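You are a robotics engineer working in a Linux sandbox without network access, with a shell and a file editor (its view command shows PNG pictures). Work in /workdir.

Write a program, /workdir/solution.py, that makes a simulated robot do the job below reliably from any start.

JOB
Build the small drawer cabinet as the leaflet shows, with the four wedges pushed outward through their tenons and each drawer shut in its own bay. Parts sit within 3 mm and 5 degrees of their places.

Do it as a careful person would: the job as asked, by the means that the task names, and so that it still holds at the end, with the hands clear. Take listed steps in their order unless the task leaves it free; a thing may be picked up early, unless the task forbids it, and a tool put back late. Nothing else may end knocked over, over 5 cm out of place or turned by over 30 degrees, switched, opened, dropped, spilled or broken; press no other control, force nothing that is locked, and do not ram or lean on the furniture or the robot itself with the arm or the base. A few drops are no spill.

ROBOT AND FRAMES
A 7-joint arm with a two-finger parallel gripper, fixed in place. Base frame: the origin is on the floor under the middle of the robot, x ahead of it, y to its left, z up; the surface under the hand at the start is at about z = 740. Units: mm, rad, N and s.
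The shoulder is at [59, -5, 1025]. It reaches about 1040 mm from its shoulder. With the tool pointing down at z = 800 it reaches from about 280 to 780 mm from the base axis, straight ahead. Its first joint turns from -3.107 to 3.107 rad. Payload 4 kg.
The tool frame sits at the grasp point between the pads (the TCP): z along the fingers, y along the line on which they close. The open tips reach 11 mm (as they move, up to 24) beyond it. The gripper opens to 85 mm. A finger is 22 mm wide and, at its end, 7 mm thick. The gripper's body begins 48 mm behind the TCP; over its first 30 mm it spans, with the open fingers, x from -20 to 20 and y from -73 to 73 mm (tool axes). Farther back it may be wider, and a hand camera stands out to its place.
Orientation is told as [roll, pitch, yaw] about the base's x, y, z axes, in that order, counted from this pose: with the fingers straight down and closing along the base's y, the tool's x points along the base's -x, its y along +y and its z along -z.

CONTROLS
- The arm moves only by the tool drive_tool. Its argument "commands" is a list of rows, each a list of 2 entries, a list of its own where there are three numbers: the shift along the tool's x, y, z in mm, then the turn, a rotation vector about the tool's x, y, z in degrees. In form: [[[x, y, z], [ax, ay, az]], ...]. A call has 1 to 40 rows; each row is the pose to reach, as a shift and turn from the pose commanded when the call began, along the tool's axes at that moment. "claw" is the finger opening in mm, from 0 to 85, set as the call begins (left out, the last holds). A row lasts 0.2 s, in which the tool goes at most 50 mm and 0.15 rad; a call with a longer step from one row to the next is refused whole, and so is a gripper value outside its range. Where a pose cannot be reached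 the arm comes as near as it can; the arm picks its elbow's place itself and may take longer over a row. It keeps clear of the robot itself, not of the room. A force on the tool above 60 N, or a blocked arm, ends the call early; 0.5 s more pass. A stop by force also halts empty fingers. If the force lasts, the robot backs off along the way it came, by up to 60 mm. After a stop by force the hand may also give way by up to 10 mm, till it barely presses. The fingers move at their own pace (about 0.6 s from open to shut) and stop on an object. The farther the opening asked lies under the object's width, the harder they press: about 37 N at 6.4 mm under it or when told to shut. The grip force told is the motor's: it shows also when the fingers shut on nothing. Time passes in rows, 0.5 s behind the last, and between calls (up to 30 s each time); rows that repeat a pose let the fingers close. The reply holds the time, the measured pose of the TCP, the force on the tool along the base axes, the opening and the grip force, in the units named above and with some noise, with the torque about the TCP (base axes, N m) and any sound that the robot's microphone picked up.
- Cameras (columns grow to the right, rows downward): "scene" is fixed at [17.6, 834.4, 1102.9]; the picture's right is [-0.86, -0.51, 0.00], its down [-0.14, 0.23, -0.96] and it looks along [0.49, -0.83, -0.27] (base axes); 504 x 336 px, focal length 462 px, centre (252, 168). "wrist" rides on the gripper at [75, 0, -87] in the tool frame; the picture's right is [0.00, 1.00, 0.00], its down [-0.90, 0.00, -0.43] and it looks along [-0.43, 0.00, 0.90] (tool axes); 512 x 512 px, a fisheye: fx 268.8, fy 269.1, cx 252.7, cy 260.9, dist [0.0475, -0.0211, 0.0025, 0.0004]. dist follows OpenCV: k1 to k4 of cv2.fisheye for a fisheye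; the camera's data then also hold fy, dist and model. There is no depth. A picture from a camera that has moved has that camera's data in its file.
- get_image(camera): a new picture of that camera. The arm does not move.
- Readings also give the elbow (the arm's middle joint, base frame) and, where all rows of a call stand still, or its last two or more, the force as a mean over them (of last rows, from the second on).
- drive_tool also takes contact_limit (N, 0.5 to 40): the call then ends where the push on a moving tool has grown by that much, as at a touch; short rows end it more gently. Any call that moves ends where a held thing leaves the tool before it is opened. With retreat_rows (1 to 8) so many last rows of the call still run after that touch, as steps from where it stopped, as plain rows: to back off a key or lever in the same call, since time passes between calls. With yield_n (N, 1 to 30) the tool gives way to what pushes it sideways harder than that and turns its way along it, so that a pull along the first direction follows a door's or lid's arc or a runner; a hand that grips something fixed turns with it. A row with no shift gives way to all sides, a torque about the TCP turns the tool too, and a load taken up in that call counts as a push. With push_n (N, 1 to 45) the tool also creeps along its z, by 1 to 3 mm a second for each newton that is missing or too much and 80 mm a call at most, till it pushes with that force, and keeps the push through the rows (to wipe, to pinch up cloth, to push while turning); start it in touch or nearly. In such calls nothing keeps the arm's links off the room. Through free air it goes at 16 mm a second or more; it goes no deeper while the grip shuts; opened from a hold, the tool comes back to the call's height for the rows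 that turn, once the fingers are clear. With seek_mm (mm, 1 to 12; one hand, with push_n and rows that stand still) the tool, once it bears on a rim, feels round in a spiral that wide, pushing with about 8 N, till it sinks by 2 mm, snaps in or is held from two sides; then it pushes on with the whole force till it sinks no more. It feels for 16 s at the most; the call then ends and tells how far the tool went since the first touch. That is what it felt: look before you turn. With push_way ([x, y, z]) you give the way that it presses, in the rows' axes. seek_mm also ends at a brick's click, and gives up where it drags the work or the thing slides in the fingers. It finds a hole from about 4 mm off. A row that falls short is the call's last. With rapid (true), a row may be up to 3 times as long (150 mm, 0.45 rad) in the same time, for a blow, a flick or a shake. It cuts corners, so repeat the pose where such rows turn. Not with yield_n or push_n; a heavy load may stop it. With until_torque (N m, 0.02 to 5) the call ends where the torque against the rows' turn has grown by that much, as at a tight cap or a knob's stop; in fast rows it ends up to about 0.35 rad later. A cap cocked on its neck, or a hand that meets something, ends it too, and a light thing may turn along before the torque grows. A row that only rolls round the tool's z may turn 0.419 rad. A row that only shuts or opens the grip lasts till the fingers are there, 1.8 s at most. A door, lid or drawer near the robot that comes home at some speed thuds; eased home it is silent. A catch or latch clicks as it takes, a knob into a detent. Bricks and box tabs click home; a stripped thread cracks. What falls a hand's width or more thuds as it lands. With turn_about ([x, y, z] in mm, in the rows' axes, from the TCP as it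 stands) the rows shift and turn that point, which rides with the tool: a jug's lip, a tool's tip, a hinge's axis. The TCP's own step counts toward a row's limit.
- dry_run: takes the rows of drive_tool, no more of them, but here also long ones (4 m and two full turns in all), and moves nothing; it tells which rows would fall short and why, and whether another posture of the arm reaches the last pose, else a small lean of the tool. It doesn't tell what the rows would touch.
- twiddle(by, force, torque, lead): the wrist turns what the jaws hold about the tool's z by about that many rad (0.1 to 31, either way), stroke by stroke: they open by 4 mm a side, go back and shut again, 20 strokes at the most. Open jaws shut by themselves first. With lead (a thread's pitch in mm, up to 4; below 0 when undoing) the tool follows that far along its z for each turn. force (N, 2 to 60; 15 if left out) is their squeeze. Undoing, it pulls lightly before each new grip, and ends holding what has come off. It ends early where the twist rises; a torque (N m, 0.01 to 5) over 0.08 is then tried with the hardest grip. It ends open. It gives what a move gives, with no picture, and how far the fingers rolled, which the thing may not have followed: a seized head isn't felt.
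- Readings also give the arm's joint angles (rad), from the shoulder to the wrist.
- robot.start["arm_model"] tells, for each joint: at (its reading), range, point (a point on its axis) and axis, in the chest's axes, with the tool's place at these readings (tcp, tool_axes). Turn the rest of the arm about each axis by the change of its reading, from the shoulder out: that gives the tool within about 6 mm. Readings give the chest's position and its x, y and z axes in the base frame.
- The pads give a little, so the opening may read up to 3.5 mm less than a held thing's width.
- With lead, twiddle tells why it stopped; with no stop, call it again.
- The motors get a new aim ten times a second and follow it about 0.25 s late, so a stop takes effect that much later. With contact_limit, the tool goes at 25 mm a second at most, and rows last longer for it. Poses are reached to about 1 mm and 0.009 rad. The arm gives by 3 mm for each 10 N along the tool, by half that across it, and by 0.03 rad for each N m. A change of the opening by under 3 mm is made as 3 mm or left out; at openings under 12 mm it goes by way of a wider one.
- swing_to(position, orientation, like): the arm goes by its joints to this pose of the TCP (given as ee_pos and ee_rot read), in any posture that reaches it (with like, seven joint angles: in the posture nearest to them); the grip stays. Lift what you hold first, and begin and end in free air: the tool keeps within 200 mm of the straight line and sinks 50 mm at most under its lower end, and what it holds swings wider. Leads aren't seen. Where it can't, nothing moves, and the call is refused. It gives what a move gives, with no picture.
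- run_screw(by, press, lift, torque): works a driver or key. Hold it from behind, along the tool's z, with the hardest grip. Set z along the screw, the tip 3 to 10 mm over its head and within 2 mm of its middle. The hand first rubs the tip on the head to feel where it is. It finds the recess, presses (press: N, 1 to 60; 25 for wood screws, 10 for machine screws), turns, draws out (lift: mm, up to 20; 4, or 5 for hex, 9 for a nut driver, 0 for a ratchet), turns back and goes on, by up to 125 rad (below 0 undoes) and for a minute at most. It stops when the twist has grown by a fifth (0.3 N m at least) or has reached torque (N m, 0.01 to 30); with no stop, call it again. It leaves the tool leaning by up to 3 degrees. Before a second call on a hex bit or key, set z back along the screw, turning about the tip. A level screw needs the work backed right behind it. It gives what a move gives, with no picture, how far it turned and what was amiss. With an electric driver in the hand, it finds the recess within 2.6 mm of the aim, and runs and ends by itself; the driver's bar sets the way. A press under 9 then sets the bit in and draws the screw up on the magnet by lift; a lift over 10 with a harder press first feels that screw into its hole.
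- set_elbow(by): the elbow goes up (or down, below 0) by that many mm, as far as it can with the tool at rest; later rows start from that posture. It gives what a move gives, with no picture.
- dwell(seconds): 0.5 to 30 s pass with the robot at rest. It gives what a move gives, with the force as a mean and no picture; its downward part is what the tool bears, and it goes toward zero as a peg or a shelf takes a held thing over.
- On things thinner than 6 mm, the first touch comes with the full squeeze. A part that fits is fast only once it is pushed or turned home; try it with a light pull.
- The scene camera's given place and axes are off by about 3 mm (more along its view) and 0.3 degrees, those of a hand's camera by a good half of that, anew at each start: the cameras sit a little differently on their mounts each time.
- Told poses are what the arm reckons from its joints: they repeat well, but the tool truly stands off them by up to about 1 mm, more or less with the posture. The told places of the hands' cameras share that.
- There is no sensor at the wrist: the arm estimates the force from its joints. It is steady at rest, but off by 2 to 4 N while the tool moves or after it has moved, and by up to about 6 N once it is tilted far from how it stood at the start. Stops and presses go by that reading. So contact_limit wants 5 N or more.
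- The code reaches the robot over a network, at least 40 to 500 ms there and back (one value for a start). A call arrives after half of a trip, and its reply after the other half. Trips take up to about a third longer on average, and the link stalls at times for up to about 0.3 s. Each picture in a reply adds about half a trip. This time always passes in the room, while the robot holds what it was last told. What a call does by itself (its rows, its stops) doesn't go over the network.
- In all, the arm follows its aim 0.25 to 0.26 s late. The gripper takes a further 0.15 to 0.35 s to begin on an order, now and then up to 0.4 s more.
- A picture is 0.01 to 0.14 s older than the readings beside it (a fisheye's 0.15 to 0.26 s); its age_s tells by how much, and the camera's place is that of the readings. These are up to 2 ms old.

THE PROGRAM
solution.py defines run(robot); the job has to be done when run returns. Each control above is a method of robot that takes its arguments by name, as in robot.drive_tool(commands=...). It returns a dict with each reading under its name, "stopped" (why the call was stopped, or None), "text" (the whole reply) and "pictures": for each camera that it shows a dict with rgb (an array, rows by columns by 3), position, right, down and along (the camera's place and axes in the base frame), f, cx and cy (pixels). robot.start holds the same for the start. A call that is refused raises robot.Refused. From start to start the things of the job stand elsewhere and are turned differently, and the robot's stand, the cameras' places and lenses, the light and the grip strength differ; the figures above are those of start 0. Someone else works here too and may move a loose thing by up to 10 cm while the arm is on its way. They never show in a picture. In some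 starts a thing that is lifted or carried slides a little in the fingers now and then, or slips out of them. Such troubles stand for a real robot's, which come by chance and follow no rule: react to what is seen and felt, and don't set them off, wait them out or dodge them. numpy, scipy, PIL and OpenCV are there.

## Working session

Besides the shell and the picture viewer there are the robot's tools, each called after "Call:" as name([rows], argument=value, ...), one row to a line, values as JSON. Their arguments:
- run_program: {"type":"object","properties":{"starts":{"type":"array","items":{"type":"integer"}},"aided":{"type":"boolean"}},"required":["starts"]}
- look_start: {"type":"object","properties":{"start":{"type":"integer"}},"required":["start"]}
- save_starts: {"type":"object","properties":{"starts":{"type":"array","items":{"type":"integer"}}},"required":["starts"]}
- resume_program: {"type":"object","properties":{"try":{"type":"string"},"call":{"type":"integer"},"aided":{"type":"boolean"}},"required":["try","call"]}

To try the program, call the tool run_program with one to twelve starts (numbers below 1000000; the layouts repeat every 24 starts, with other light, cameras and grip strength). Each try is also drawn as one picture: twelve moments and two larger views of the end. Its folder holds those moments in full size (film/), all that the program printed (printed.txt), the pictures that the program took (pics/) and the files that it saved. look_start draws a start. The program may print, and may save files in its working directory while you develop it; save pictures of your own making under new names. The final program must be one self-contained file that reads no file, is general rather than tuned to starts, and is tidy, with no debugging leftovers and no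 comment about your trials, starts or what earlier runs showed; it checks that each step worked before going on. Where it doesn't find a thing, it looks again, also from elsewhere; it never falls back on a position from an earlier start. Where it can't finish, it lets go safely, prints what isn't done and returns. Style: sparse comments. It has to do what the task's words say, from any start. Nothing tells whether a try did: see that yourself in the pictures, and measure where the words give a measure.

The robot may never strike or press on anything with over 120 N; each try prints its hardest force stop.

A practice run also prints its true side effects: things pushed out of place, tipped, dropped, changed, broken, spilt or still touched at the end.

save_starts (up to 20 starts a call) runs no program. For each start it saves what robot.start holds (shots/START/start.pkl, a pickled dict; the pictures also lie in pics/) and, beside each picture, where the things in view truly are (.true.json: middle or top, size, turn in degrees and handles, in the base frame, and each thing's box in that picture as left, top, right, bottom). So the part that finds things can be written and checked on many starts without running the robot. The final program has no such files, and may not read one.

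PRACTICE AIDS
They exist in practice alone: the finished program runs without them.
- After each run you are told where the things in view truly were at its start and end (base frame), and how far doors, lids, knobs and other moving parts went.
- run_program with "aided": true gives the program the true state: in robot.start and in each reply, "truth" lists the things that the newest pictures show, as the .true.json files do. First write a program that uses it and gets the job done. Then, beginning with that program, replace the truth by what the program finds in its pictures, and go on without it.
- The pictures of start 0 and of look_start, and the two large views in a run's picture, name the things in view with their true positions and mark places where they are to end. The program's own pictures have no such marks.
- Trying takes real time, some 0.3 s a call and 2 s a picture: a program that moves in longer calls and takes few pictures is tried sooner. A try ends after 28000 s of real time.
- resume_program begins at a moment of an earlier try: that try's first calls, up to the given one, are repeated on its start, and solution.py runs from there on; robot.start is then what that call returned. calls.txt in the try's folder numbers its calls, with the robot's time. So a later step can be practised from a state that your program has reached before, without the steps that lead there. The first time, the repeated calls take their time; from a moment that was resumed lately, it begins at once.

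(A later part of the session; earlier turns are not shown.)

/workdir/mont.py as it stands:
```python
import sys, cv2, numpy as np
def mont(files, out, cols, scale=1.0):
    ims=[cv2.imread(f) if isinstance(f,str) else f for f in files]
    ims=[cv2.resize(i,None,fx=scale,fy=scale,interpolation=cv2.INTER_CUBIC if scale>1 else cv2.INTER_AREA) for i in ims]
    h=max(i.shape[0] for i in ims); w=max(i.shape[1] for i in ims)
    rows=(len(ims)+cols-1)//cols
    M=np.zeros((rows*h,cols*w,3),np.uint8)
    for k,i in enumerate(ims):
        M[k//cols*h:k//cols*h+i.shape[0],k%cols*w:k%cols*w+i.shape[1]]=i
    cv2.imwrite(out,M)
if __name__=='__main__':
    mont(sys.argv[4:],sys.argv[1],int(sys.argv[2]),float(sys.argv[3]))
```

View /workdir/tmp/a.png

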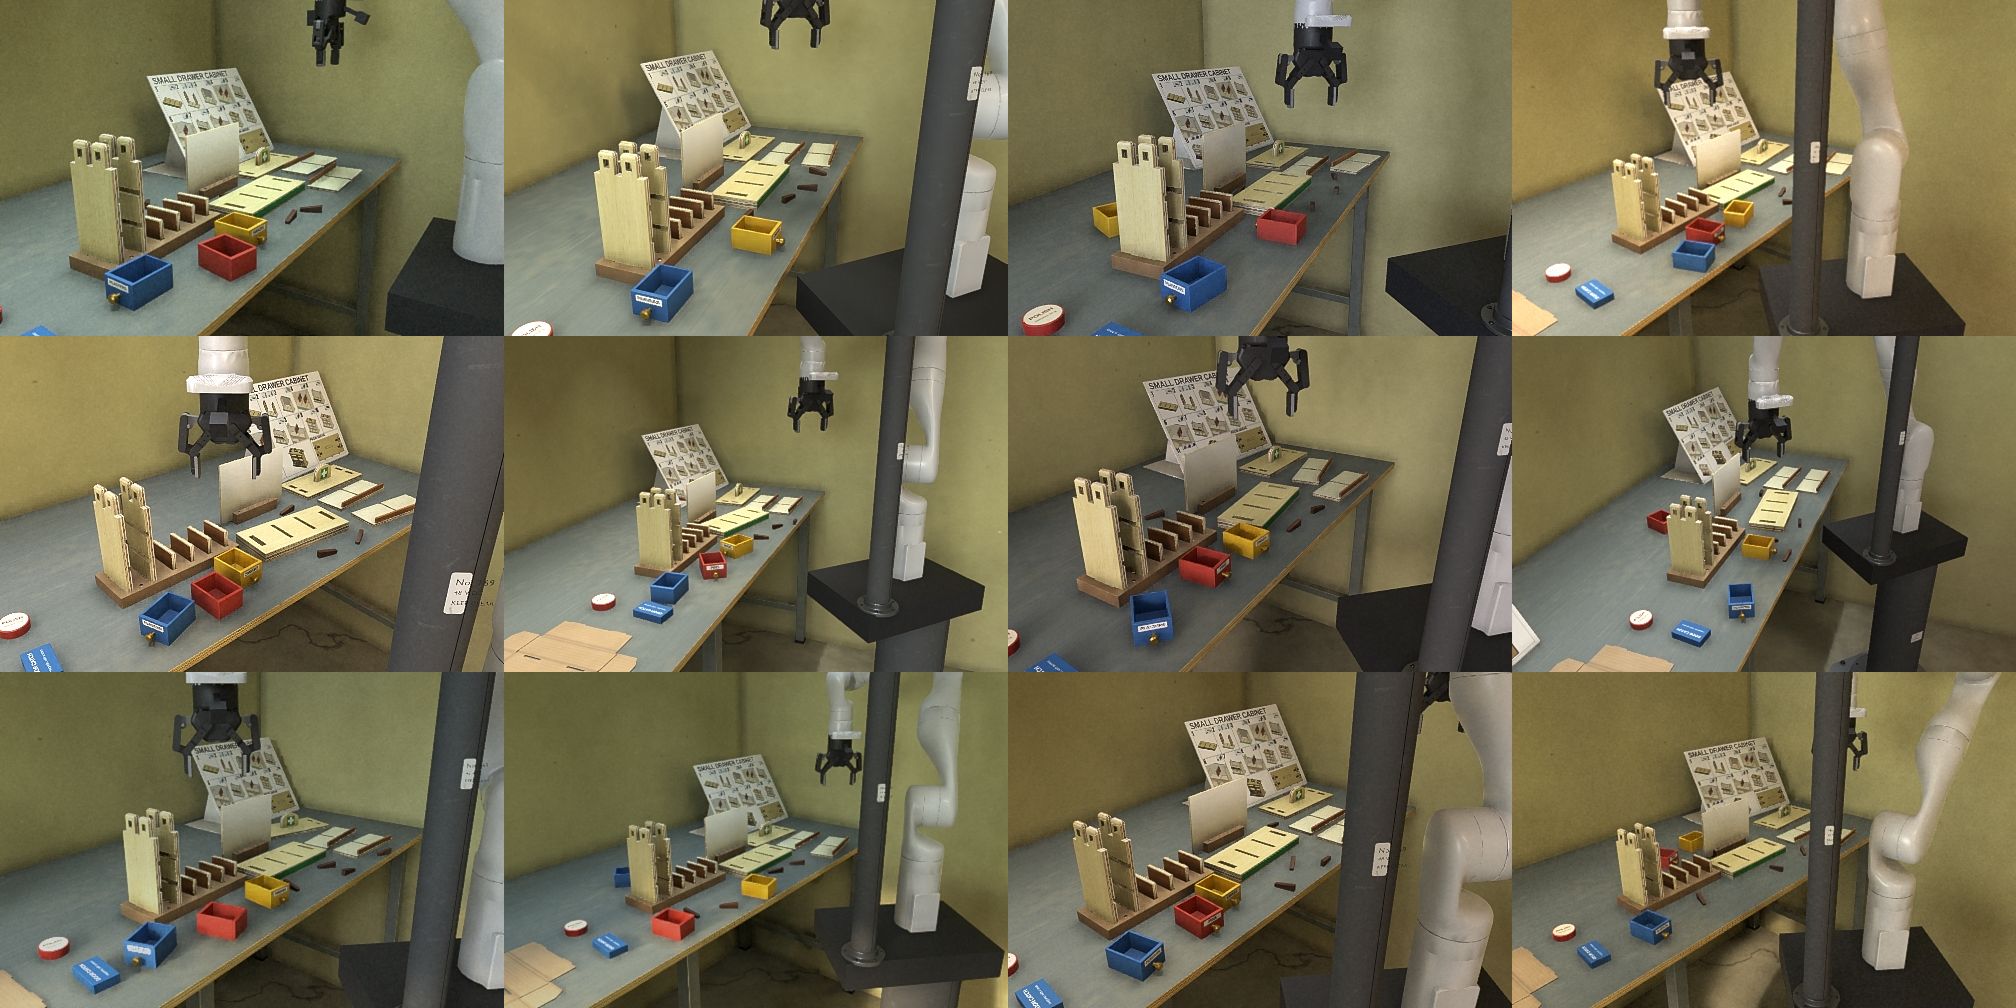

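View /workdir/tmp/b.png

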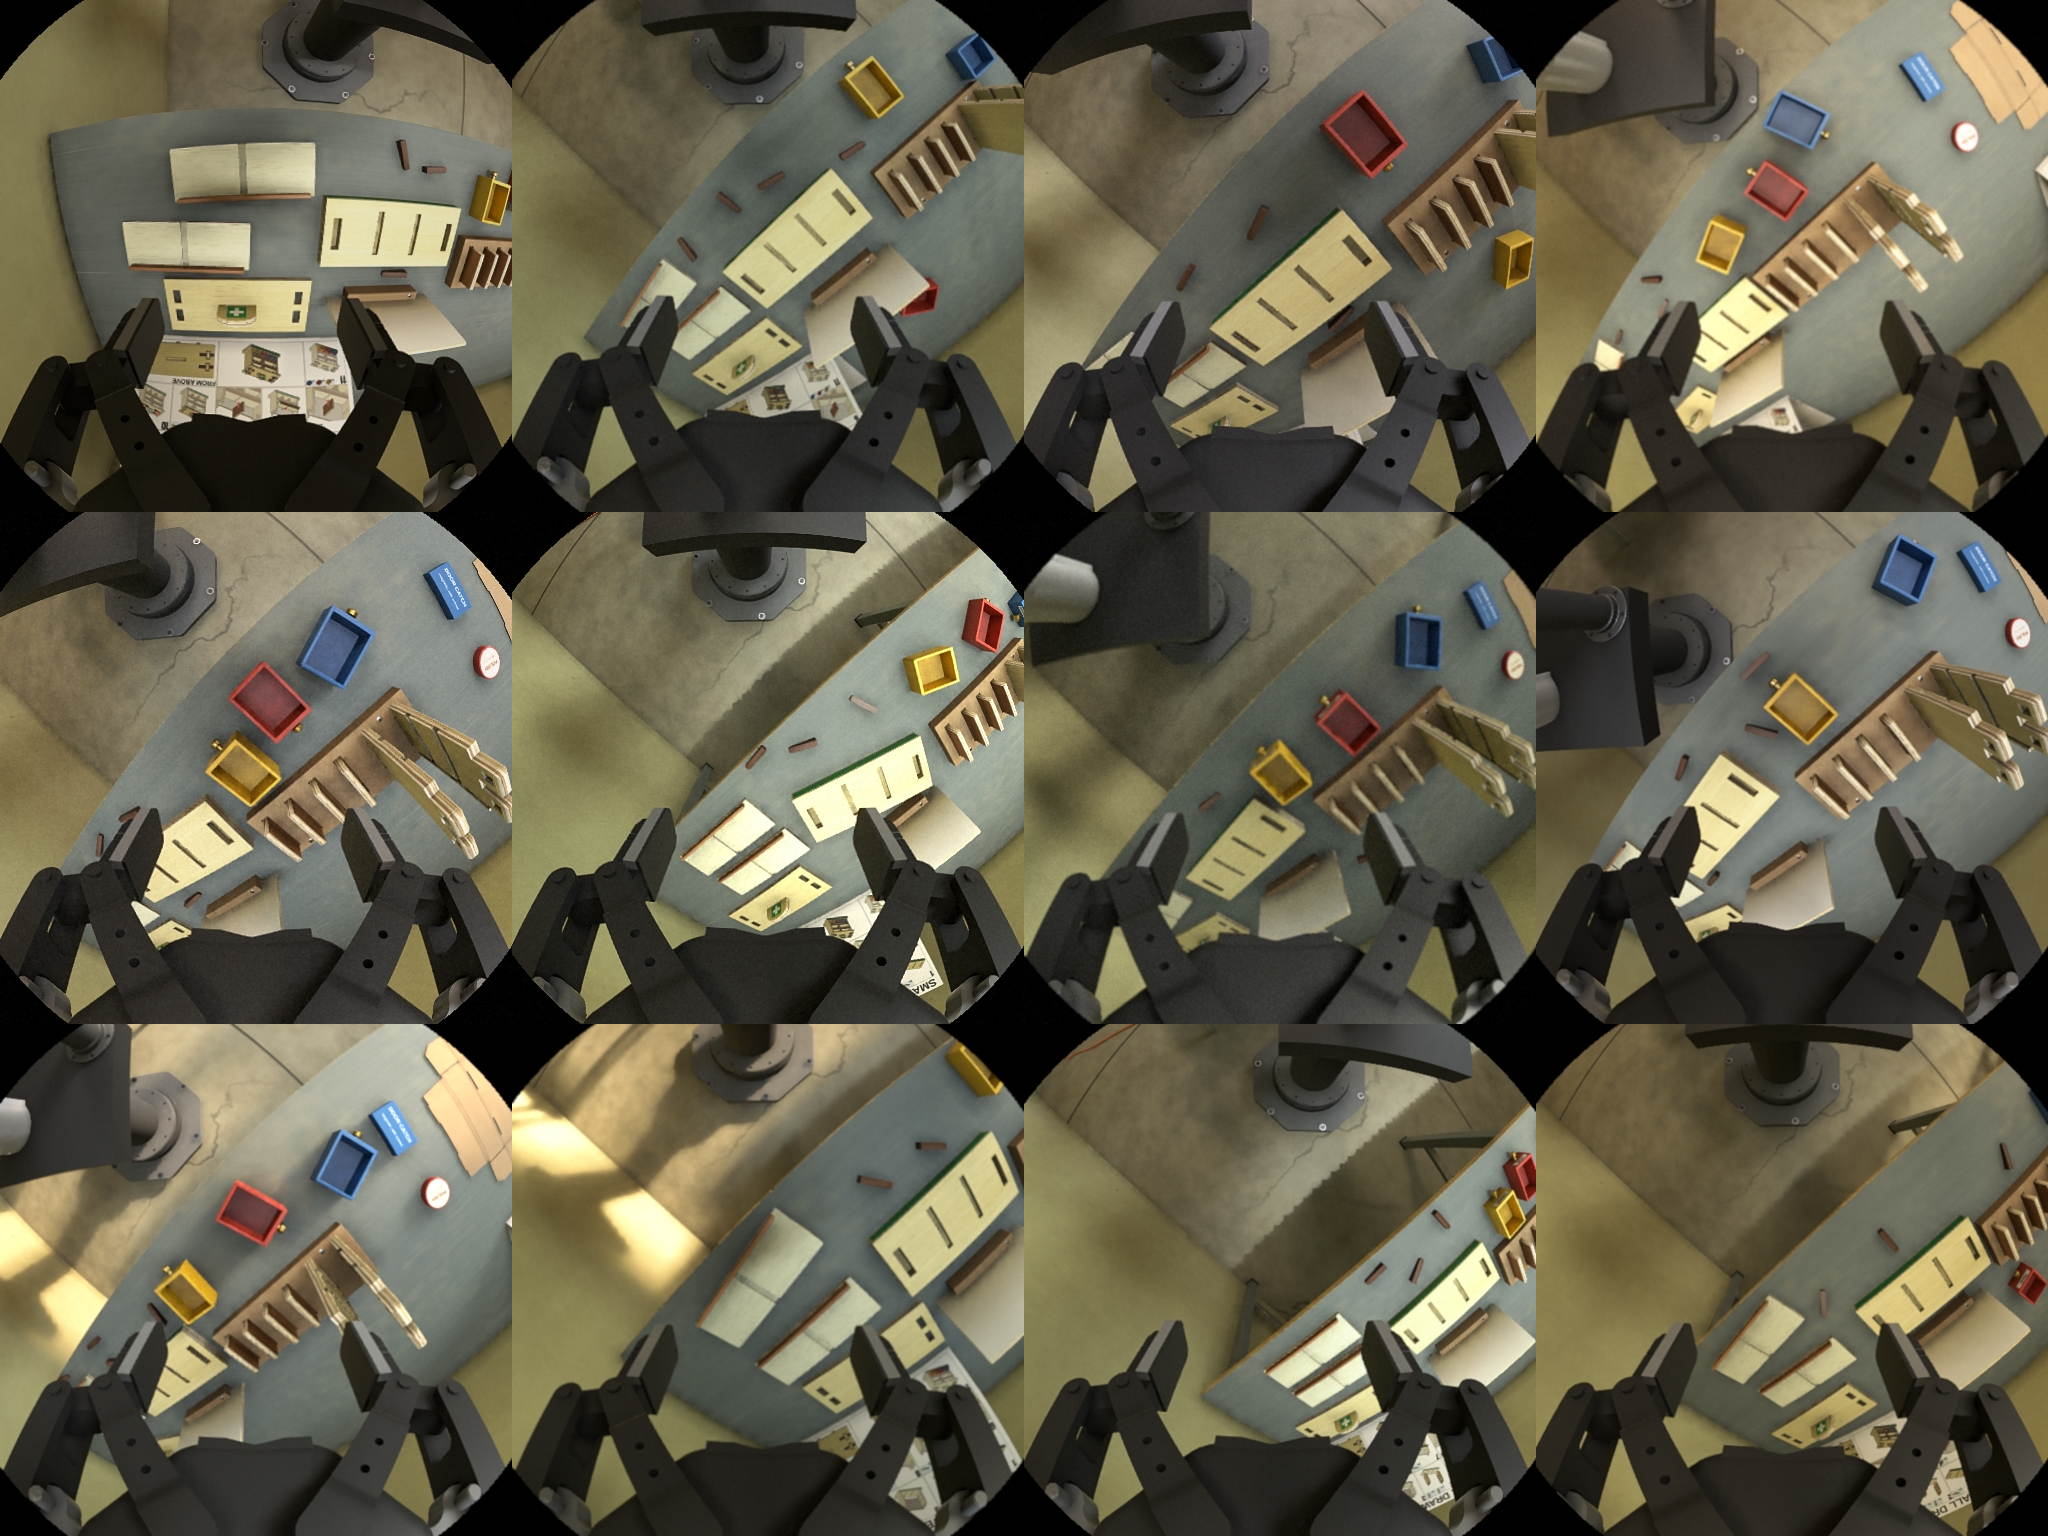

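View /workdir/tmp/c.png

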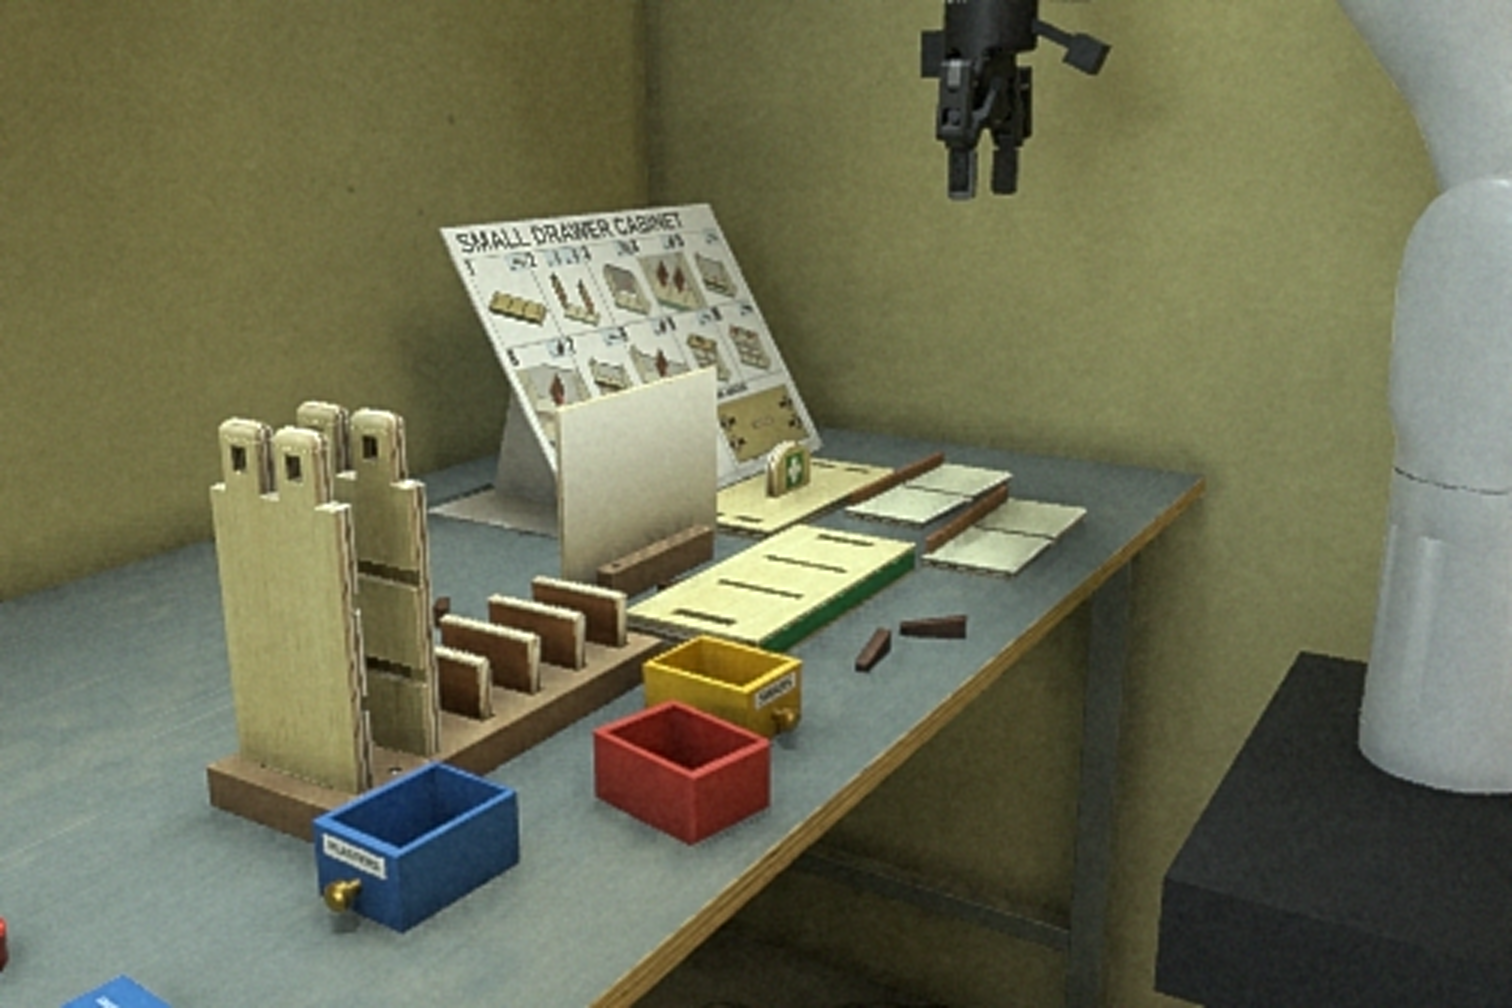

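```bash
cd /workdir; cat > tab.py <<'E'
import json,pickle,numpy as np,sys
for s in range(24):
    T={}
    d=pickle.load(open(f'shots/{s}/start.pkl','rb'))
    L=[]
    for c in ('scene','wrist'):
        for t in json.load(open(f'shots/{s}/pics/000_{c}.true.json'))['things']:
            k=(t['name'],tuple(t['centre']))
            if k not in T: T[k]=t
    r=[t for t in T.values() if t['name']=='left cabinet side'][0]
    r2=[t for t in T.values() if t['name']=='right cabinet side'][0]
    a=np.radians(r['yaw']+90); R=np.array([[np.cos(a),np.sin(a)],[-np.sin(a),np.cos(a)]])
    print(s,'rot',r['yaw']+90,'ee',d['ee_pos'],'z',r['foot_top_z'], 'cam',d['pictures']['scene']['position'],'q',d['joint angles'])
    print('   ',' | '.join('%s %d,%d,%d'%(t['name'].split()[0][:4]+t['name'].split()[-1][:4],*(R@t['centre'][:2]),(t['yaw']-r['yaw']-90+180)%360-180) for t in T.values() if 'divider' not in t['name']))
E
python3 tab.py
```

```text
0 rot 0.0 ee [464.6, -262.6, 1046.5] z [749.0, 952.0] cam [  17.6  834.4 1102.9] q [-0.264, 0.44, 0.503, 1.333, -0.209, 1.419, -2.384]
    cabiplin 522,-30,-90 | leftside 574,382,-90 | righside 574,332,-90 | whitpane 647,-30,-90 | lippshel 433,-275,92 | lippshel 548,-369,88 | cresboar 662,-288,-91 | darkwedg 410,36,96 | darkwedg 725,121,-51 | darkwedg 395,-30,23 | darkwedg 600,-9,-88 | bluedraw 474,407,176
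1 rot 45.0 ee [454.4, 72.1, 1085.3] z [749.0, 952.0] cam [-394.4  541.1 1160.3] q [-0.583, 0.403, -1.136, 1.464, 0.368, 1.501, 2.595]
    cabiplin 475,-296,-89 | leftside 523,132,-90 | righside 523,82,-90 | whitpane 596,-280,-90 | lippshel 378,-590,-85 | lippshel 482,-558,-90 | cresboar 608,-569,-90 | darkwedg 424,-124,80 | darkwedg 371,-254,-105 | darkwedg 348,-328,3 | darkwedg 349,-442,170 | bluedraw 432,183,-179
2 rot 45.0 ee [400.7, 248.8, 981.8] z [749.0, 952.0] cam [-427.8  666.1 1101.8] q [0.391, 0.353, -0.323, 1.663, 0.12, 1.145, 2.398]
    cabiplin 572,-180,-90 | leftside 623,231,-90 | righside 624,181,-90 | whitpane 697,-179,-90 | lippshel 457,-548,82 | lippshel 579,-442,-90 | cresboar 695,-519,-90 | darkwedg 652,-160,94 | darkwedg 481,-386,-65 | darkwedg 461,-143,-72 | darkwedg 443,-273,-80 | bluedraw 509,274,167
3 rot 45.0 ee [304.5, 344.2, 1087.4] z [749.0, 952.0] cam [-708.4  354.2 1307.7] q [0.929, 0.265, -0.028, 1.415, 0.007, 1.463, 2.185]
    cabiplin 564,-259,-91 | leftside 573,132,-90 | righside 574,82,-90 | whitpane 647,-279,-90 | lippshel 418,-653,101 | lippshel 557,-564,-88 | cresboar 703,-593,-83 | darkwedg 441,-324,104 | darkwedg 385,-283,-129 | darkwedg 400,-498,102 | bluedraw 400,111,109 | reddraw 439,13,-80
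4 rot 45.0 ee [370.5, 361.2, 995.4] z [749.0, 952.0] cam [-333.8  293.1 1268.6] q [0.777, 0.443, -0.124, 1.457, 0.056, 1.243, 2.234]
    cabiplin 596,-271,83 | leftside 673,132,-90 | righside 674,82,-90 | whitpane 746,-280,-90 | lippshel 516,-552,-99 | lippshel 642,-558,-89 | cresboar 758,-569,-90 | darkwedg 490,-263,-107 | darkwedg 690,-348,91 | darkwedg 482,-368,115 | bluedraw 524,125,-161 | reddraw 528,19,91
5 rot 45.0 ee [426.4, 59.1, 1072.7] z [749.0, 952.0] cam [-763.9  807.5 1238.3] q [-0.78, 0.44, -1.384, 1.585, 0.435, 1.478, 2.515]
    cabiplin 584,-240,-106 | leftside 624,181,-90 | righside 624,132,-90 | whitpane 696,-229,-90 | lippshel 482,-511,-90 | lippshel 580,-506,-90 | cresboar 700,-571,-87 | darkwedg 401,-339,-83 | darkwedg 441,-267,-113 | darkwedg 458,-149,-158 | bluedraw 535,265,4 | reddraw 492,130,-146
6 rot 45.0 ee [268.6, 325.6, 1051.6] z [749.0, 952.0] cam [-437.5  503.2 1210.7] q [0.956, 0.197, -0.052, 1.62, 0.01, 1.325, 2.133]
    cabiplin 570,-208,-83 | leftside 623,231,-90 | righside 624,181,-90 | whitpane 697,-179,-90 | lippshel 459,-461,-92 | lippshel 579,-528,-78 | cresboar 719,-538,90 | darkwedg 766,-38,63 | darkwedg 449,-277,-103 | darkwedg 456,-159,83 | bluedraw 485,266,-132 | reddraw 502,98,-85
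7 rot 45.0 ee [102.6, 447.9, 1027.3] z [749.0, 952.0] cam [-898.2  914.5 1442.8] q [1.477, 0.354, 0.003, 1.482, 0.0, 1.302, 1.669]
    cabiplin 434,9,96 | leftside 523,432,-90 | righside 523,382,-90 | whitpane 596,19,-90 | lippshel 376,-274,-91 | lippshel 493,-264,-94 | cresboar 634,-286,-98 | darkwedg 388,189,-149 | darkwedg 318,252,87 | darkwedg 337,55,-73 | darkwedg 526,-111,-79 | bluedraw 354,494,-155
8 rot 45.0 ee [256.0, 422.8, 1044.4] z [749.0, 952.0] cam [-541.7  451.8 1175.7] q [1.14, 0.382, 0.009, 1.384, -0.003, 1.372, 2.011]
    cabiplin 576,-226,-92 | leftside 623,182,-90 | righside 624,132,-90 | whitpane 696,-229,-90 | lippshel 481,-498,-94 | lippshel 591,-504,-86 | cresboar 746,-506,-107 | darkwedg 478,-120,166 | darkwedg 405,-472,70 | darkwedg 480,-284,54 | darkwedg 417,-286,-98 | bluedraw 507,268,-159
9 rot 45.0 ee [541.4, 49.5, 991.7] z [749.0, 952.0] cam [-870.9  508.6 1265.5] q [-0.433, 0.632, -0.941, 1.419, 0.513, 1.347, 2.618]
    cabiplin 579,-135,-89 | leftside 624,282,-90 | righside 623,231,-90 | whitpane 697,-130,-90 | lippshel 467,-417,-79 | lippshel 596,-412,-85 | cresboar 721,-376,-91 | darkwedg 490,248,-178 | darkwedg 473,-205,40 | darkwedg 447,160,36 | darkwedg 487,-106,55 | bluedraw 775,202,-41
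10 rot 45.0 ee [440.3, -133.4, 1086.1] z [749.0, 952.0] cam [-414.4  312.3 1271.5] q [-0.017, 0.222, 0.417, 1.492, -0.091, 1.447, -2.707]
    cabiplin 577,-272,-87 | leftside 624,132,-90 | righside 623,82,-90 | whitpane 697,-280,-90 | lippshel 473,-558,-90 | lippshel 569,-564,-91 | cresboar 700,-636,-93 | darkwedg 473,-289,120 | darkwedg 420,-356,-81 | darkwedg 648,-444,-86 | darkwedg 427,-195,11 | bluedraw 474,161,-79
11 rot 45.0 ee [459.1, 24.4, 1062.6] z [749.0, 952.0] cam [-749.1  331.2 1366.2] q [-0.789, 0.74, -1.656, 1.525, 0.742, 1.66, 2.327]
    cabiplin 592,-214,-91 | leftside 623,182,-90 | righside 624,132,-90 | whitpane 696,-229,-90 | lippshel 468,-523,-82 | lippshel 594,-511,-91 | cresboar 735,-586,92 | darkwedg 518,53,159 | darkwedg 492,-371,140 | darkwedg 483,-220,2 | bluedraw 491,229,-83 | reddraw 769,-28,-69
12 rot 45.0 ee [536.2, 87.8, 1002.2] z [749.0, 952.0] cam [-423.   677.5 1238.4] q [-0.36, 0.63, -0.965, 1.393, 0.517, 1.382, 2.534]
    cabiplin 502,-187,-87 | leftside 574,231,-90 | righside 574,182,-90 | whitpane 647,-180,-90 | lippshel 416,-481,-97 | lippshel 538,-497,-87 | cresboar 666,-429,-93 | darkwedg 823,11,124 | darkwedg 403,-194,-104 | darkwedg 400,-321,175 | bluedraw 705,302,102 | reddraw 429,132,26
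13 rot 45.0 ee [293.2, 354.7, 1012.3] z [749.0, 952.0] cam [-2336.4   578.1  1530.1] q [0.984, 0.307, -0.003, 1.6, 0.002, 1.232, 2.154]
    cabiplin 586,-146,-96 | leftside 624,282,-90 | righside 623,231,-90 | whitpane 697,-130,-90 | lippshel 480,-416,-88 | lippshel 582,-408,-90 | cresboar 698,-435,-92 | darkwedg 480,0,-140 | darkwedg 466,60,59 | darkwedg 472,-128,97 | bluedraw 497,142,90 | reddraw 517,374,81
14 rot 45.0 ee [457.3, 49.9, 1088.2] z [749.0, 952.0] cam [-376.1  490.8 1303. ] q [-0.724, 0.651, -1.581, 1.456, 0.656, 1.667, 2.358]
    cabiplin 581,-217,-92 | leftside 623,182,-90 | righside 624,132,-90 | whitpane 696,-229,-90 | lippshel 485,-524,-89 | lippshel 584,-558,-91 | cresboar 707,-545,-87 | darkwedg 456,-119,147 | darkwedg 452,65,112 | darkwedg 439,-297,-165 | darkwedg 579,-378,-168 | bluedraw 491,231,79
15 rot 45.0 ee [483.1, 67.4, 1080.9] z [749.0, 952.0] cam [-211.3  614.9 1227.4] q [-0.499, 0.449, -1.033, 1.393, 0.382, 1.51, 2.628]
    cabiplin 487,-294,-87 | leftside 523,132,-90 | righside 523,82,-90 | whitpane 596,-280,-90 | lippshel 355,-620,95 | lippshel 480,-591,-90 | cresboar 644,-588,-97 | darkwedg 453,60,91 | darkwedg 393,-281,-96 | darkwedg 328,-188,129 | darkwedg 360,-418,-115 | bluedraw 694,-224,33
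16 rot 45.0 ee [458.8, 36.6, 1021.0] z [749.0, 952.0] cam [-696.6  509.4 1375.5] q [2.292, -0.717, 1.536, 1.684, 0.721, 1.506, 2.32]
    cabiplin 593,-229,-92 | leftside 673,181,-90 | righside 673,132,-90 | whitpane 747,-229,-90 | lippshel 505,-491,79 | lippshel 627,-480,-91 | cresboar 778,-533,-102 | darkwedg 700,-139,-130 | darkwedg 501,-33,86 | darkwedg 477,-123,-105 | darkwedg 564,-43,162 | bluedraw 550,209,13
17 rot 45.0 ee [304.6, 345.1, 1072.8] z [749.0, 952.0] cam [-544.9  381.4 1077.2] q [0.925, 0.271, -0.031, 1.454, 0.005, 1.417, 2.18]
    cabiplin 556,-197,-88 | leftside 623,231,-90 | righside 623,182,-90 | whitpane 697,-179,-90 | lippshel 458,-446,-94 | lippshel 577,-490,-82 | cresboar 732,-438,-83 | darkwedg 449,-57,-2 | darkwedg 489,2,165 | darkwedg 434,-137,77 | bluedraw 595,304,-48 | reddraw 481,98,72
18 rot 45.0 ee [336.3, 313.6, 1088.9] z [749.0, 952.0] cam [-785.5  401.2 1260.5] q [0.81, 0.255, -0.047, 1.424, 0.012, 1.463, 2.286]
    cabiplin 554,-335,-89 | leftside 574,82,-90 | righside 574,32,-90 | whitpane 647,-330,-90 | lippshel 435,-610,-90 | lippshel 543,-645,-88 | cresboar 692,-596,-89 | darkwedg 435,-111,21 | darkwedg 461,-451,62 | darkwedg 398,-258,47 | bluedraw 417,41,-67 | reddraw 487,168,-51
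19 rot 45.0 ee [461.3, 269.7, 1064.4] z [749.0, 952.0] cam [-520.7  744.3 1339.1] q [0.407, 0.438, -0.3, 1.257, 0.127, 1.464, 2.449]
    cabiplin 643,-159,-76 | leftside 673,232,-90 | righside 673,181,-90 | whitpane 746,-179,-90 | lippshel 515,-490,-92 | lippshel 635,-470,-93 | cresboar 755,-511,-89 | darkwedg 509,-55,46 | darkwedg 515,-144,-72 | darkwedg 514,-209,-41 | darkwedg 502,-272,-110 | bluedraw 943,-86,66
20 rot 45.0 ee [86.5, 451.4, 1004.1] z [749.0, 952.0] cam [-1160.8   725.2  1196. ] q [1.47, 0.38, -0.058, 1.524, 0.023, 1.239, 1.611]
    cabiplin 583,-180,-88 | leftside 623,231,-90 | righside 623,182,-90 | whitpane 697,-179,-90 | lippshel 473,-458,-90 | lippshel 585,-452,-95 | cresboar 724,-463,-99 | darkwedg 414,-96,-104 | darkwedg 482,-64,117 | darkwedg 463,-195,29 | bluedraw 513,299,-72 | reddraw 492,125,55
21 rot 45.0 ee [321.3, 316.7, 1058.5] z [749.0, 952.0] cam [-365.9  483.3 1173.4] q [0.829, 0.25, -0.063, 1.527, 0.016, 1.365, 2.248]
    cabiplin 622,-280,-90 | leftside 673,132,-90 | righside 674,82,-90 | whitpane 746,-280,-90 | lippshel 511,-566,82 | lippshel 635,-543,-94 | cresboar 754,-598,-90 | darkwedg 861,-196,134 | darkwedg 533,-293,108 | darkwedg 704,-289,-93 | darkwedg 494,-370,122 | bluedraw 551,162,42
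22 rot 45.0 ee [459.6, 16.7, 1032.0] z [749.0, 952.0] cam [-718.   684.  1413.6] q [-0.724, 0.445, -1.126, 1.606, 0.41, 1.353, 2.686]
    cabiplin 548,-250,-90 | leftside 574,182,-90 | righside 573,132,-90 | whitpane 647,-229,-90 | lippshel 426,-552,-84 | lippshel 532,-508,-90 | cresboar 649,-529,-90 | darkwedg 391,-280,-116 | darkwedg 409,-94,-98 | darkwedg 400,-185,-146 | darkwedg 390,-405,-96 | bluedraw 421,7,-124
23 rot 45.0 ee [446.4, 108.8, 1046.6] z [749.0, 952.0] cam [-370.   350.9 1295. ] q [-0.482, 0.429, -1.114, 1.566, 0.393, 1.391, 2.475]
    cabiplin 574,-234,93 | leftside 673,181,-90 | righside 673,132,-90 | whitpane 747,-229,-90 | lippshel 535,-509,-90 | lippshel 632,-509,-90 | cresboar 764,-569,97 | darkwedg 470,-103,156 | darkwedg 572,57,-61 | darkwedg 679,-239,-47 | darkwedg 685,-358,38 | bluedraw 822,211,23
```

```bash
cd /workdir; cat > lib0.py <<'E'
import numpy as np, cv2, pickle, json
from scipy.spatial.transform import Rotation as Rot
R0=np.diag([-1.,1.,-1.])
def rays(pic,uv):
    uv=np.asarray(uv,float).reshape(-1,2)
    if pic.get('model')=='fisheye':
        x=(uv[:,0]-pic['cx'])/pic['f']; y=(uv[:,1]-pic['cy'])/pic['fy']
        td=np.hypot(x,y)+1e-12; t=td.copy(); k=pic['dist']
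        for _ in range(8):
            t2=t*t
            t-= (t*(1+t2*(k[0]+t2*(k[1]+t2*(k[2]+t2*k[3]))))-td)/(1+t2*(3*k[0]+t2*(5*k[1]+t2*(7*k[2]+t2*9*k[3]))))
        d=np.c_[x/td*np.sin(t),y/td*np.sin(t),np.cos(t)]
    else:
        d=np.c_[(uv[:,0]-pic['cx'])/pic['f'],(uv[:,1]-pic['cy'])/pic['f'],np.ones(len(uv))]
        d/=np.linalg.norm(d,axis=1)[:,None]
    return d@np.array([pic['right'],pic['down'],pic['along']])
def project(pic,P):
    P=np.asarray(P,float); sh=P.shape[:-1]
    c=(P.reshape(-1,3)-pic['position'])@np.array([pic['right'],pic['down'],pic['along']]).T
    if pic.get('model')=='fisheye':
        r=np.hypot(c[:,0],c[:,1])+1e-12; t=np.arctan2(r,c[:,2]); t2=t*t; k=pic['dist']
        td=t*(1+t2*(k[0]+t2*(k[1]+t2*(k[2]+t2*k[3]))))
        uv=np.c_[pic['cx']+pic['f']*td*c[:,0]/r,pic['cy']+pic['fy']*td*c[:,1]/r]
    else:
        uv=np.c_[pic['cx']+pic['f']*c[:,0]/c[:,2],pic['cy']+pic['f']*c[:,1]/c[:,2]]
    return uv.reshape(sh+(2,))
def onz(pic,uv,z):
    d=rays(pic,uv); p=np.array(pic['position'])
    return p+d*((z-p[2])/d[:,2])[:,None]
def loadpic(f):
    d=json.load(open(f[:-4]+'.json')); d={k:(np.array(v) if isinstance(v,list) else v) for k,v in d.items()}
    d['rgb']=cv2.imread(f)[:,:,::-1].copy(); return d
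def tri(pics,uvs):
    A=np.zeros((3,3)); b=np.zeros(3)
    for p,uv in zip(pics,uvs):
        d=rays(p,uv)[0]; M=np.eye(3)-np.outer(d,d); A+=M; b+=M@p['position']
    return np.linalg.solve(A,b)
E
python3 -c "
from lib0 import *
w=loadpic('shots/0/pics/000_wrist.png'); s=loadpic('shots/0/pics/000_scene.png')
print(onz(w,[[150,338],[345,342]],742))
print(onz(s,[[822/3,448/3]],742))
print(onz(w,[[50,132],[100,360],[300,108]],740))
d=rays(s,[[440/3,228/3],[708/3,204/3]])
for t in range(1000,1700,50): print(t,(s['position']+d*t).round())
"
```

```text
[[ 748.5239392  -470.88349429  742.        ]
 [ 758.14084663  -75.6902759   742.        ]]
[[ 748.20758245 -540.86644158  742.        ]]
[[ 340.6641191  -597.66871508  740.        ]
 [ 835.54780276 -623.52260838  740.        ]
 [ 341.64629737 -196.86636223  740.        ]]
1000 [[ 703.  110. 1033.]
 [ 557.   -6. 1048.]]
1050 [[ 738.   74. 1030.]
 [ 584.  -48. 1045.]]
1100 [[ 772.   37. 1026.]
 [ 611.  -90. 1042.]]
1150 [[ 8.060e+02  1.000e+00  1.023e+03]
 [ 6.380e+02 -1.320e+02  1.040e+03]]
1200 [[ 840.  -35. 1019.]
 [ 665. -174. 1037.]]
1250 [[ 875.  -71. 1016.]
 [ 692. -216. 1034.]]
1300 [[ 909. -107. 1012.]
 [ 719. -258. 1031.]]
1350 [[ 943. -144. 1009.]
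 [ 746. -300. 1029.]]
1400 [[ 978. -180. 1005.]
 [ 773. -342. 1026.]]
1450 [[1012. -216. 1002.]
 [ 800. -384. 1023.]]
1500 [[1046. -252.  998.]
 [ 827. -426. 1020.]]
1550 [[1080. -289.  995.]
 [ 854. -468. 1018.]]
1600 [[1115. -325.  991.]
 [ 881. -510. 1015.]]
1650 [[1149. -361.  988.]
 [ 908. -552. 1012.]]
```

```bash
cd /workdir; cat > base0.py <<'E'
import numpy as np, cv2, pickle
from scipy.spatial.transform import Rotation as Rot
R0=np.diag([-1.,1.,-1.])
def rot(r=0,p=0,y=0):
    return Rot.from_euler('xyz',[r,p,y],degrees=True).as_matrix()@R0
class Arm:
    def __init__(s,robot):
        s.r=robot; s.take(robot.start)
    def take(s,d):
        s.d=d; s.p=np.array(d['ee_pos'],float); s.R=Rot.from_euler('xyz',d['ee_rot']).as_matrix()@R0
        return d
    def move(s,p,R=None,step=40,**kw):
        R=s.R if R is None else R
        dp=s.R.T@(np.array(p,float)-s.p); rv=Rot.from_matrix(s.R.T@R).as_rotvec()
        n=int(max(1,np.ceil(np.linalg.norm(dp)/step),np.ceil(np.linalg.norm(rv)/0.13)))
        rows=[[(dp*k/n).tolist(),np.degrees(rv*k/n).tolist()] for k in range(1,n+1)]
        d=s.take(s.r.drive_tool(commands=rows,**kw))
        print('move',np.round(p,1),'->',s.p,d['ee_rot'],d['stopped'],d['force'],d['clock'],list(d.get('pictures',{})))
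        return d
    def pic(s,cam='wrist'):
        d=s.r.get_image(camera=cam); return d['pictures'][cam]
E
cat base0.py > solution.py; cat >> solution.py <<'E'
def run(robot):
    a=Arm(robot)
    print(robot.start.get('truth'))
    print([m for m in dir(robot) if not m.startswith('_')])
    R=rot(0,-50,0)
    d=a.move([620,-300,1040],R); print(d['text']); print(d.keys())
    a.pic()
    for (x,z) in ((800,1000),(755,915),(715,850)):
        for y in (-160,-300,-440):
            if z<900 and y>-200: y=-230
            a.move([x,y,z],R); robot.dwell(seconds=0.5); a.pic()
        a.move([x-80,-440,z+20],R)
        a.move([x-80,-230,z+20],R)
    a.move([600,-300,1040],R)
    a.move([520,-300,1040],rot())
    print(robot.get_image(camera='scene')['text'])
E
```

```text
(no output)
```

Call:
run_program(starts=[0], aided=true)

```text
start 0: the program ran to its end; ended at 50 s after 38 calls; force stops 0; side effects: none; picture: runs/004_start0/film.png
truly, at the start (base frame, mm): cabinet plinth middle [522.0, -30.0, 752.0], turned -90.0 degrees; left cabinet side middle [574.0, 382.0, 850.0], turned -90.0 degrees; right cabinet side middle [574.0, 332.0, 850.0], turned -90.0 degrees; white back panel middle [647.0, -30.0, 822.0], turned -90.0 degrees; brown divider middle [574.0, 280.0, 775.0], turned -90.0 degrees; brown divider middle [574.0, 236.0, 775.0], turned -90.0 degrees; brown divider middle [574.0, 192.0, 775.0], turned -90.0 degrees; brown divider middle [574.0, 148.0, 775.0], turned -90.0 degrees; lipped shelf middle [433.0, -275.0, 751.0], turned 92.0 degrees; lipped shelf middle [548.0, -369.0, 751.0], turned 88.0 degrees; crested top board middle [662.0, -288.0, 769.0], turned -91.0 degrees; dark wedge middle [410.0, 36.0, 748.0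], turned 96.0 degrees; dark wedge middle [725.0, 121.0, 748.0], turned -51.0 degrees; dark wedge middle [395.0, -30.0, 748.0], turned 23.0 degrees; dark wedge middle [600.0, -9.0, 748.0], turned -88.0 degrees; blue drawer middle [474.0, 407.0, 760.0], turned 176.0 degrees
truly, at the end (base frame, mm): cabinet plinth middle [522.0, -30.0, 752.0], turned -90.0 degrees; left cabinet side middle [574.0, 382.0, 850.0], turned -90.0 degrees; right cabinet side middle [574.0, 332.0, 850.0], turned -90.0 degrees; white back panel middle [647.0, -30.0, 822.0], turned -90.0 degrees; brown divider middle [574.0, 280.0, 775.0], turned -90.0 degrees; brown divider middle [574.0, 236.0, 775.0], turned -90.0 degrees; brown divider middle [574.0, 192.0, 775.0], turned -90.0 degrees; brown divider middle [574.0, 148.0, 775.0], turned -90.0 degrees; lipped shelf middle [433.0, -275.0, 751.0], turned 92.0 degrees; lipped shelf middle [548.0, -369.0, 751.0], turned 88.0 degrees; crested top board middle [662.0, -288.0, 769.0], turned -91.0 degrees; dark wedge middle [410.0, 36.0, 748.0], turned 96.0 degrees; dark wedge middle [725.0, 121.0, 748.0], turned -51.0 degrees; dark wedge middle [395.0, -30.0, 748.0], turned 23.0 degrees; dark wedge middle [600.0, -9.0, 748.0], turned -88.0 degrees; blue drawer middle [474.0, 407.0, 760.0], turned 176.0 degrees

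move [ 620 -300 1040] -> [ 620.3 -299.4 1039.7] [0.0, -0.869, 0.003] None [1.3, -0.1, -0.3] 2.2 []
clock: 2.2
ee_pos: [620.3, -299.4, 1039.7]
ee_rot: [0.0, -0.869, 0.003]
force: [1.3, -0.1, -0.3]
torque: [-0.06, 0.34, -0.07]
finger_gap: 85.3
grasp_force: 0.2
joint angles: [-0.737, 0.431, 0.019, 1.703, -1.136, 0.625, -1.548]
elbow: [187.0, -121.8, 1407.1]
joints allow a turn about the tool's z of: [1.571, -6.283]
chest position: [0.2, 0.1, 1024.9]
chest axes: [[1.0, 0.0, 0.0], [0.0, 1.0, 0.0], [0.0, 0.0, 1.0]]
dict_keys(['stopped', 'text', 'clock', 'ee_pos', 'ee_rot', 'force', 'torque', 'finger_gap', 'grasp_force', 'joint angles', 'elbow', "joints allow a turn about the tool's z of", 'chest position', 'chest axes', 'truth', 'pictures'])
move [ 800 -160 1000] -> [ 800.4 -161.  1000.6] [-0.005, -0.873, -0.002] None [0.8, -1.2, -2.2] 4.5 []
move [ 800 -300 1000] -> [ 800.9 -298.8  999.6] [0.003, -0.874, 0.007] None [1.2, -0.5, -0.9] 7.5 []
move [ 800 -440 1000] -> [ 799.4 -440.2 1000.5] [-0.002, -0.874, -0.003] None [-1.2, -1.2, -0.3] 11.2 []
move [ 720 -440 1020] -> [ 720.  -441.  1018.9] [0.005, -0.873, -0.003] None [-0.6, -1.3, -1.0] 14.8 []
move [ 720 -230 1020] -> [ 719.3 -230.1 1019.5] [0.003, -0.874, -0.006] None [0.7, -1.6, -0.9] 16.7 []
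move [ 755 -160  915] -> [ 755.1 -159.4  915.5] [0.005, -0.873, -0.005] None [-0.5, -0.9, -1.1] 19.7 []
move [ 755 -300  915] -> [ 755.2 -299.7  915.8] [-0.002, -0.867, 0.007] None [-0.7, -0.5, -1.5] 22.9 []
move [ 755 -440  915] -> [ 755.5 -440.   916.3] [-0.004, -0.875, 0.002] None [0.6, -0.8, -1.0] 26.7 []
move [ 675 -440  935] -> [ 675.  -439.3  933.9] [-0.002, -0.875, 0.002] None [-1.0, -0.5, -2.0] 30.3 []
move [ 675 -230  935] -> [ 674.6 -231.7  935.1] [-0.007, -0.874, 0.002] None [0.7, -1.1, -2.6] 32.2 []
move [ 715 -230  850] -> [ 715.  -228.6  850. ] [0.003, -0.869, 0.0] None [0.5, -1.1, -1.5] 34.3 []
move [ 715 -300  850] -> [ 715.  -300.1  850. ] [0.005, -0.871, 0.0] None [0.9, -2.6, -1.2] 37.0 []
move [ 715 -440  850] -> [ 714.1 -438.7  848.4] [0.005, -0.876, -0.005] None [-1.4, -0.2, -2.5] 40.0 []
move [ 635 -440  870] -> [ 635.4 -441.2  872.7] [-0.007, -0.875, 0.0] None [0.7, -0.5, -1.3] 42.8 []
move [ 635 -230  870] -> [ 633.8 -230.2  869.6] [-0.002, -0.873, 0.0] None [-1.2, -1.0, -1.3] 44.9 []
move [ 600 -300 1040] -> [ 601.5 -300.1 1039.4] [0.009, -0.871, -0.002] None [0.4, -0.7, -2.6] 47.7 []
move [ 520 -300 1040] -> [ 520.2 -300.1 1040.8] [-0.001, -0.004, -0.004] None [1.0, -1.4, 1.4] 49.9 []
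taken
```

```bash
cd /workdir; ls runs/004_start0 runs/004_start0/pics; cat runs/004_start0/calls.txt | head -20; python3 mont.py tmp/a.png 4 1 runs/004_start0/pics/*wrist.png
```

```text
runs/004_start0:
calls.txt
film
film.png
pics
printed.txt
solution.py

runs/004_start0/pics:
000_scene.json
000_scene.png
000_wrist.json
000_wrist.png
002_wrist.json
002_wrist.png
006_wrist.json
006_wrist.png
009_wrist.json
009_wrist.png
013_wrist.json
013_wrist.png
019_wrist.json
019_wrist.png
023_wrist.json
023_wrist.png
027_wrist.json
027_wrist.png
033_wrist.json
033_wrist.png
036_wrist.json
036_wrist.png
040_wrist.json
040_wrist.png
046_scene.json
046_scene.png
1 2.2 s drive_tool
2 2.4 s get_image
3 4.5 s drive_tool
4 5.7 s dwell
5 5.9 s get_image
6 7.5 s drive_tool
7 8.7 s dwell
8 8.9 s get_image
9 11.2 s drive_tool
10 12.4 s dwell
11 12.6 s get_image
12 14.8 s drive_tool
13 16.7 s drive_tool
14 19.7 s drive_tool
15 20.9 s dwell
16 21.1 s get_image
17 22.9 s drive_tool
18 24.1 s dwell
19 24.3 s get_image
20 26.7 s drive_tool
```

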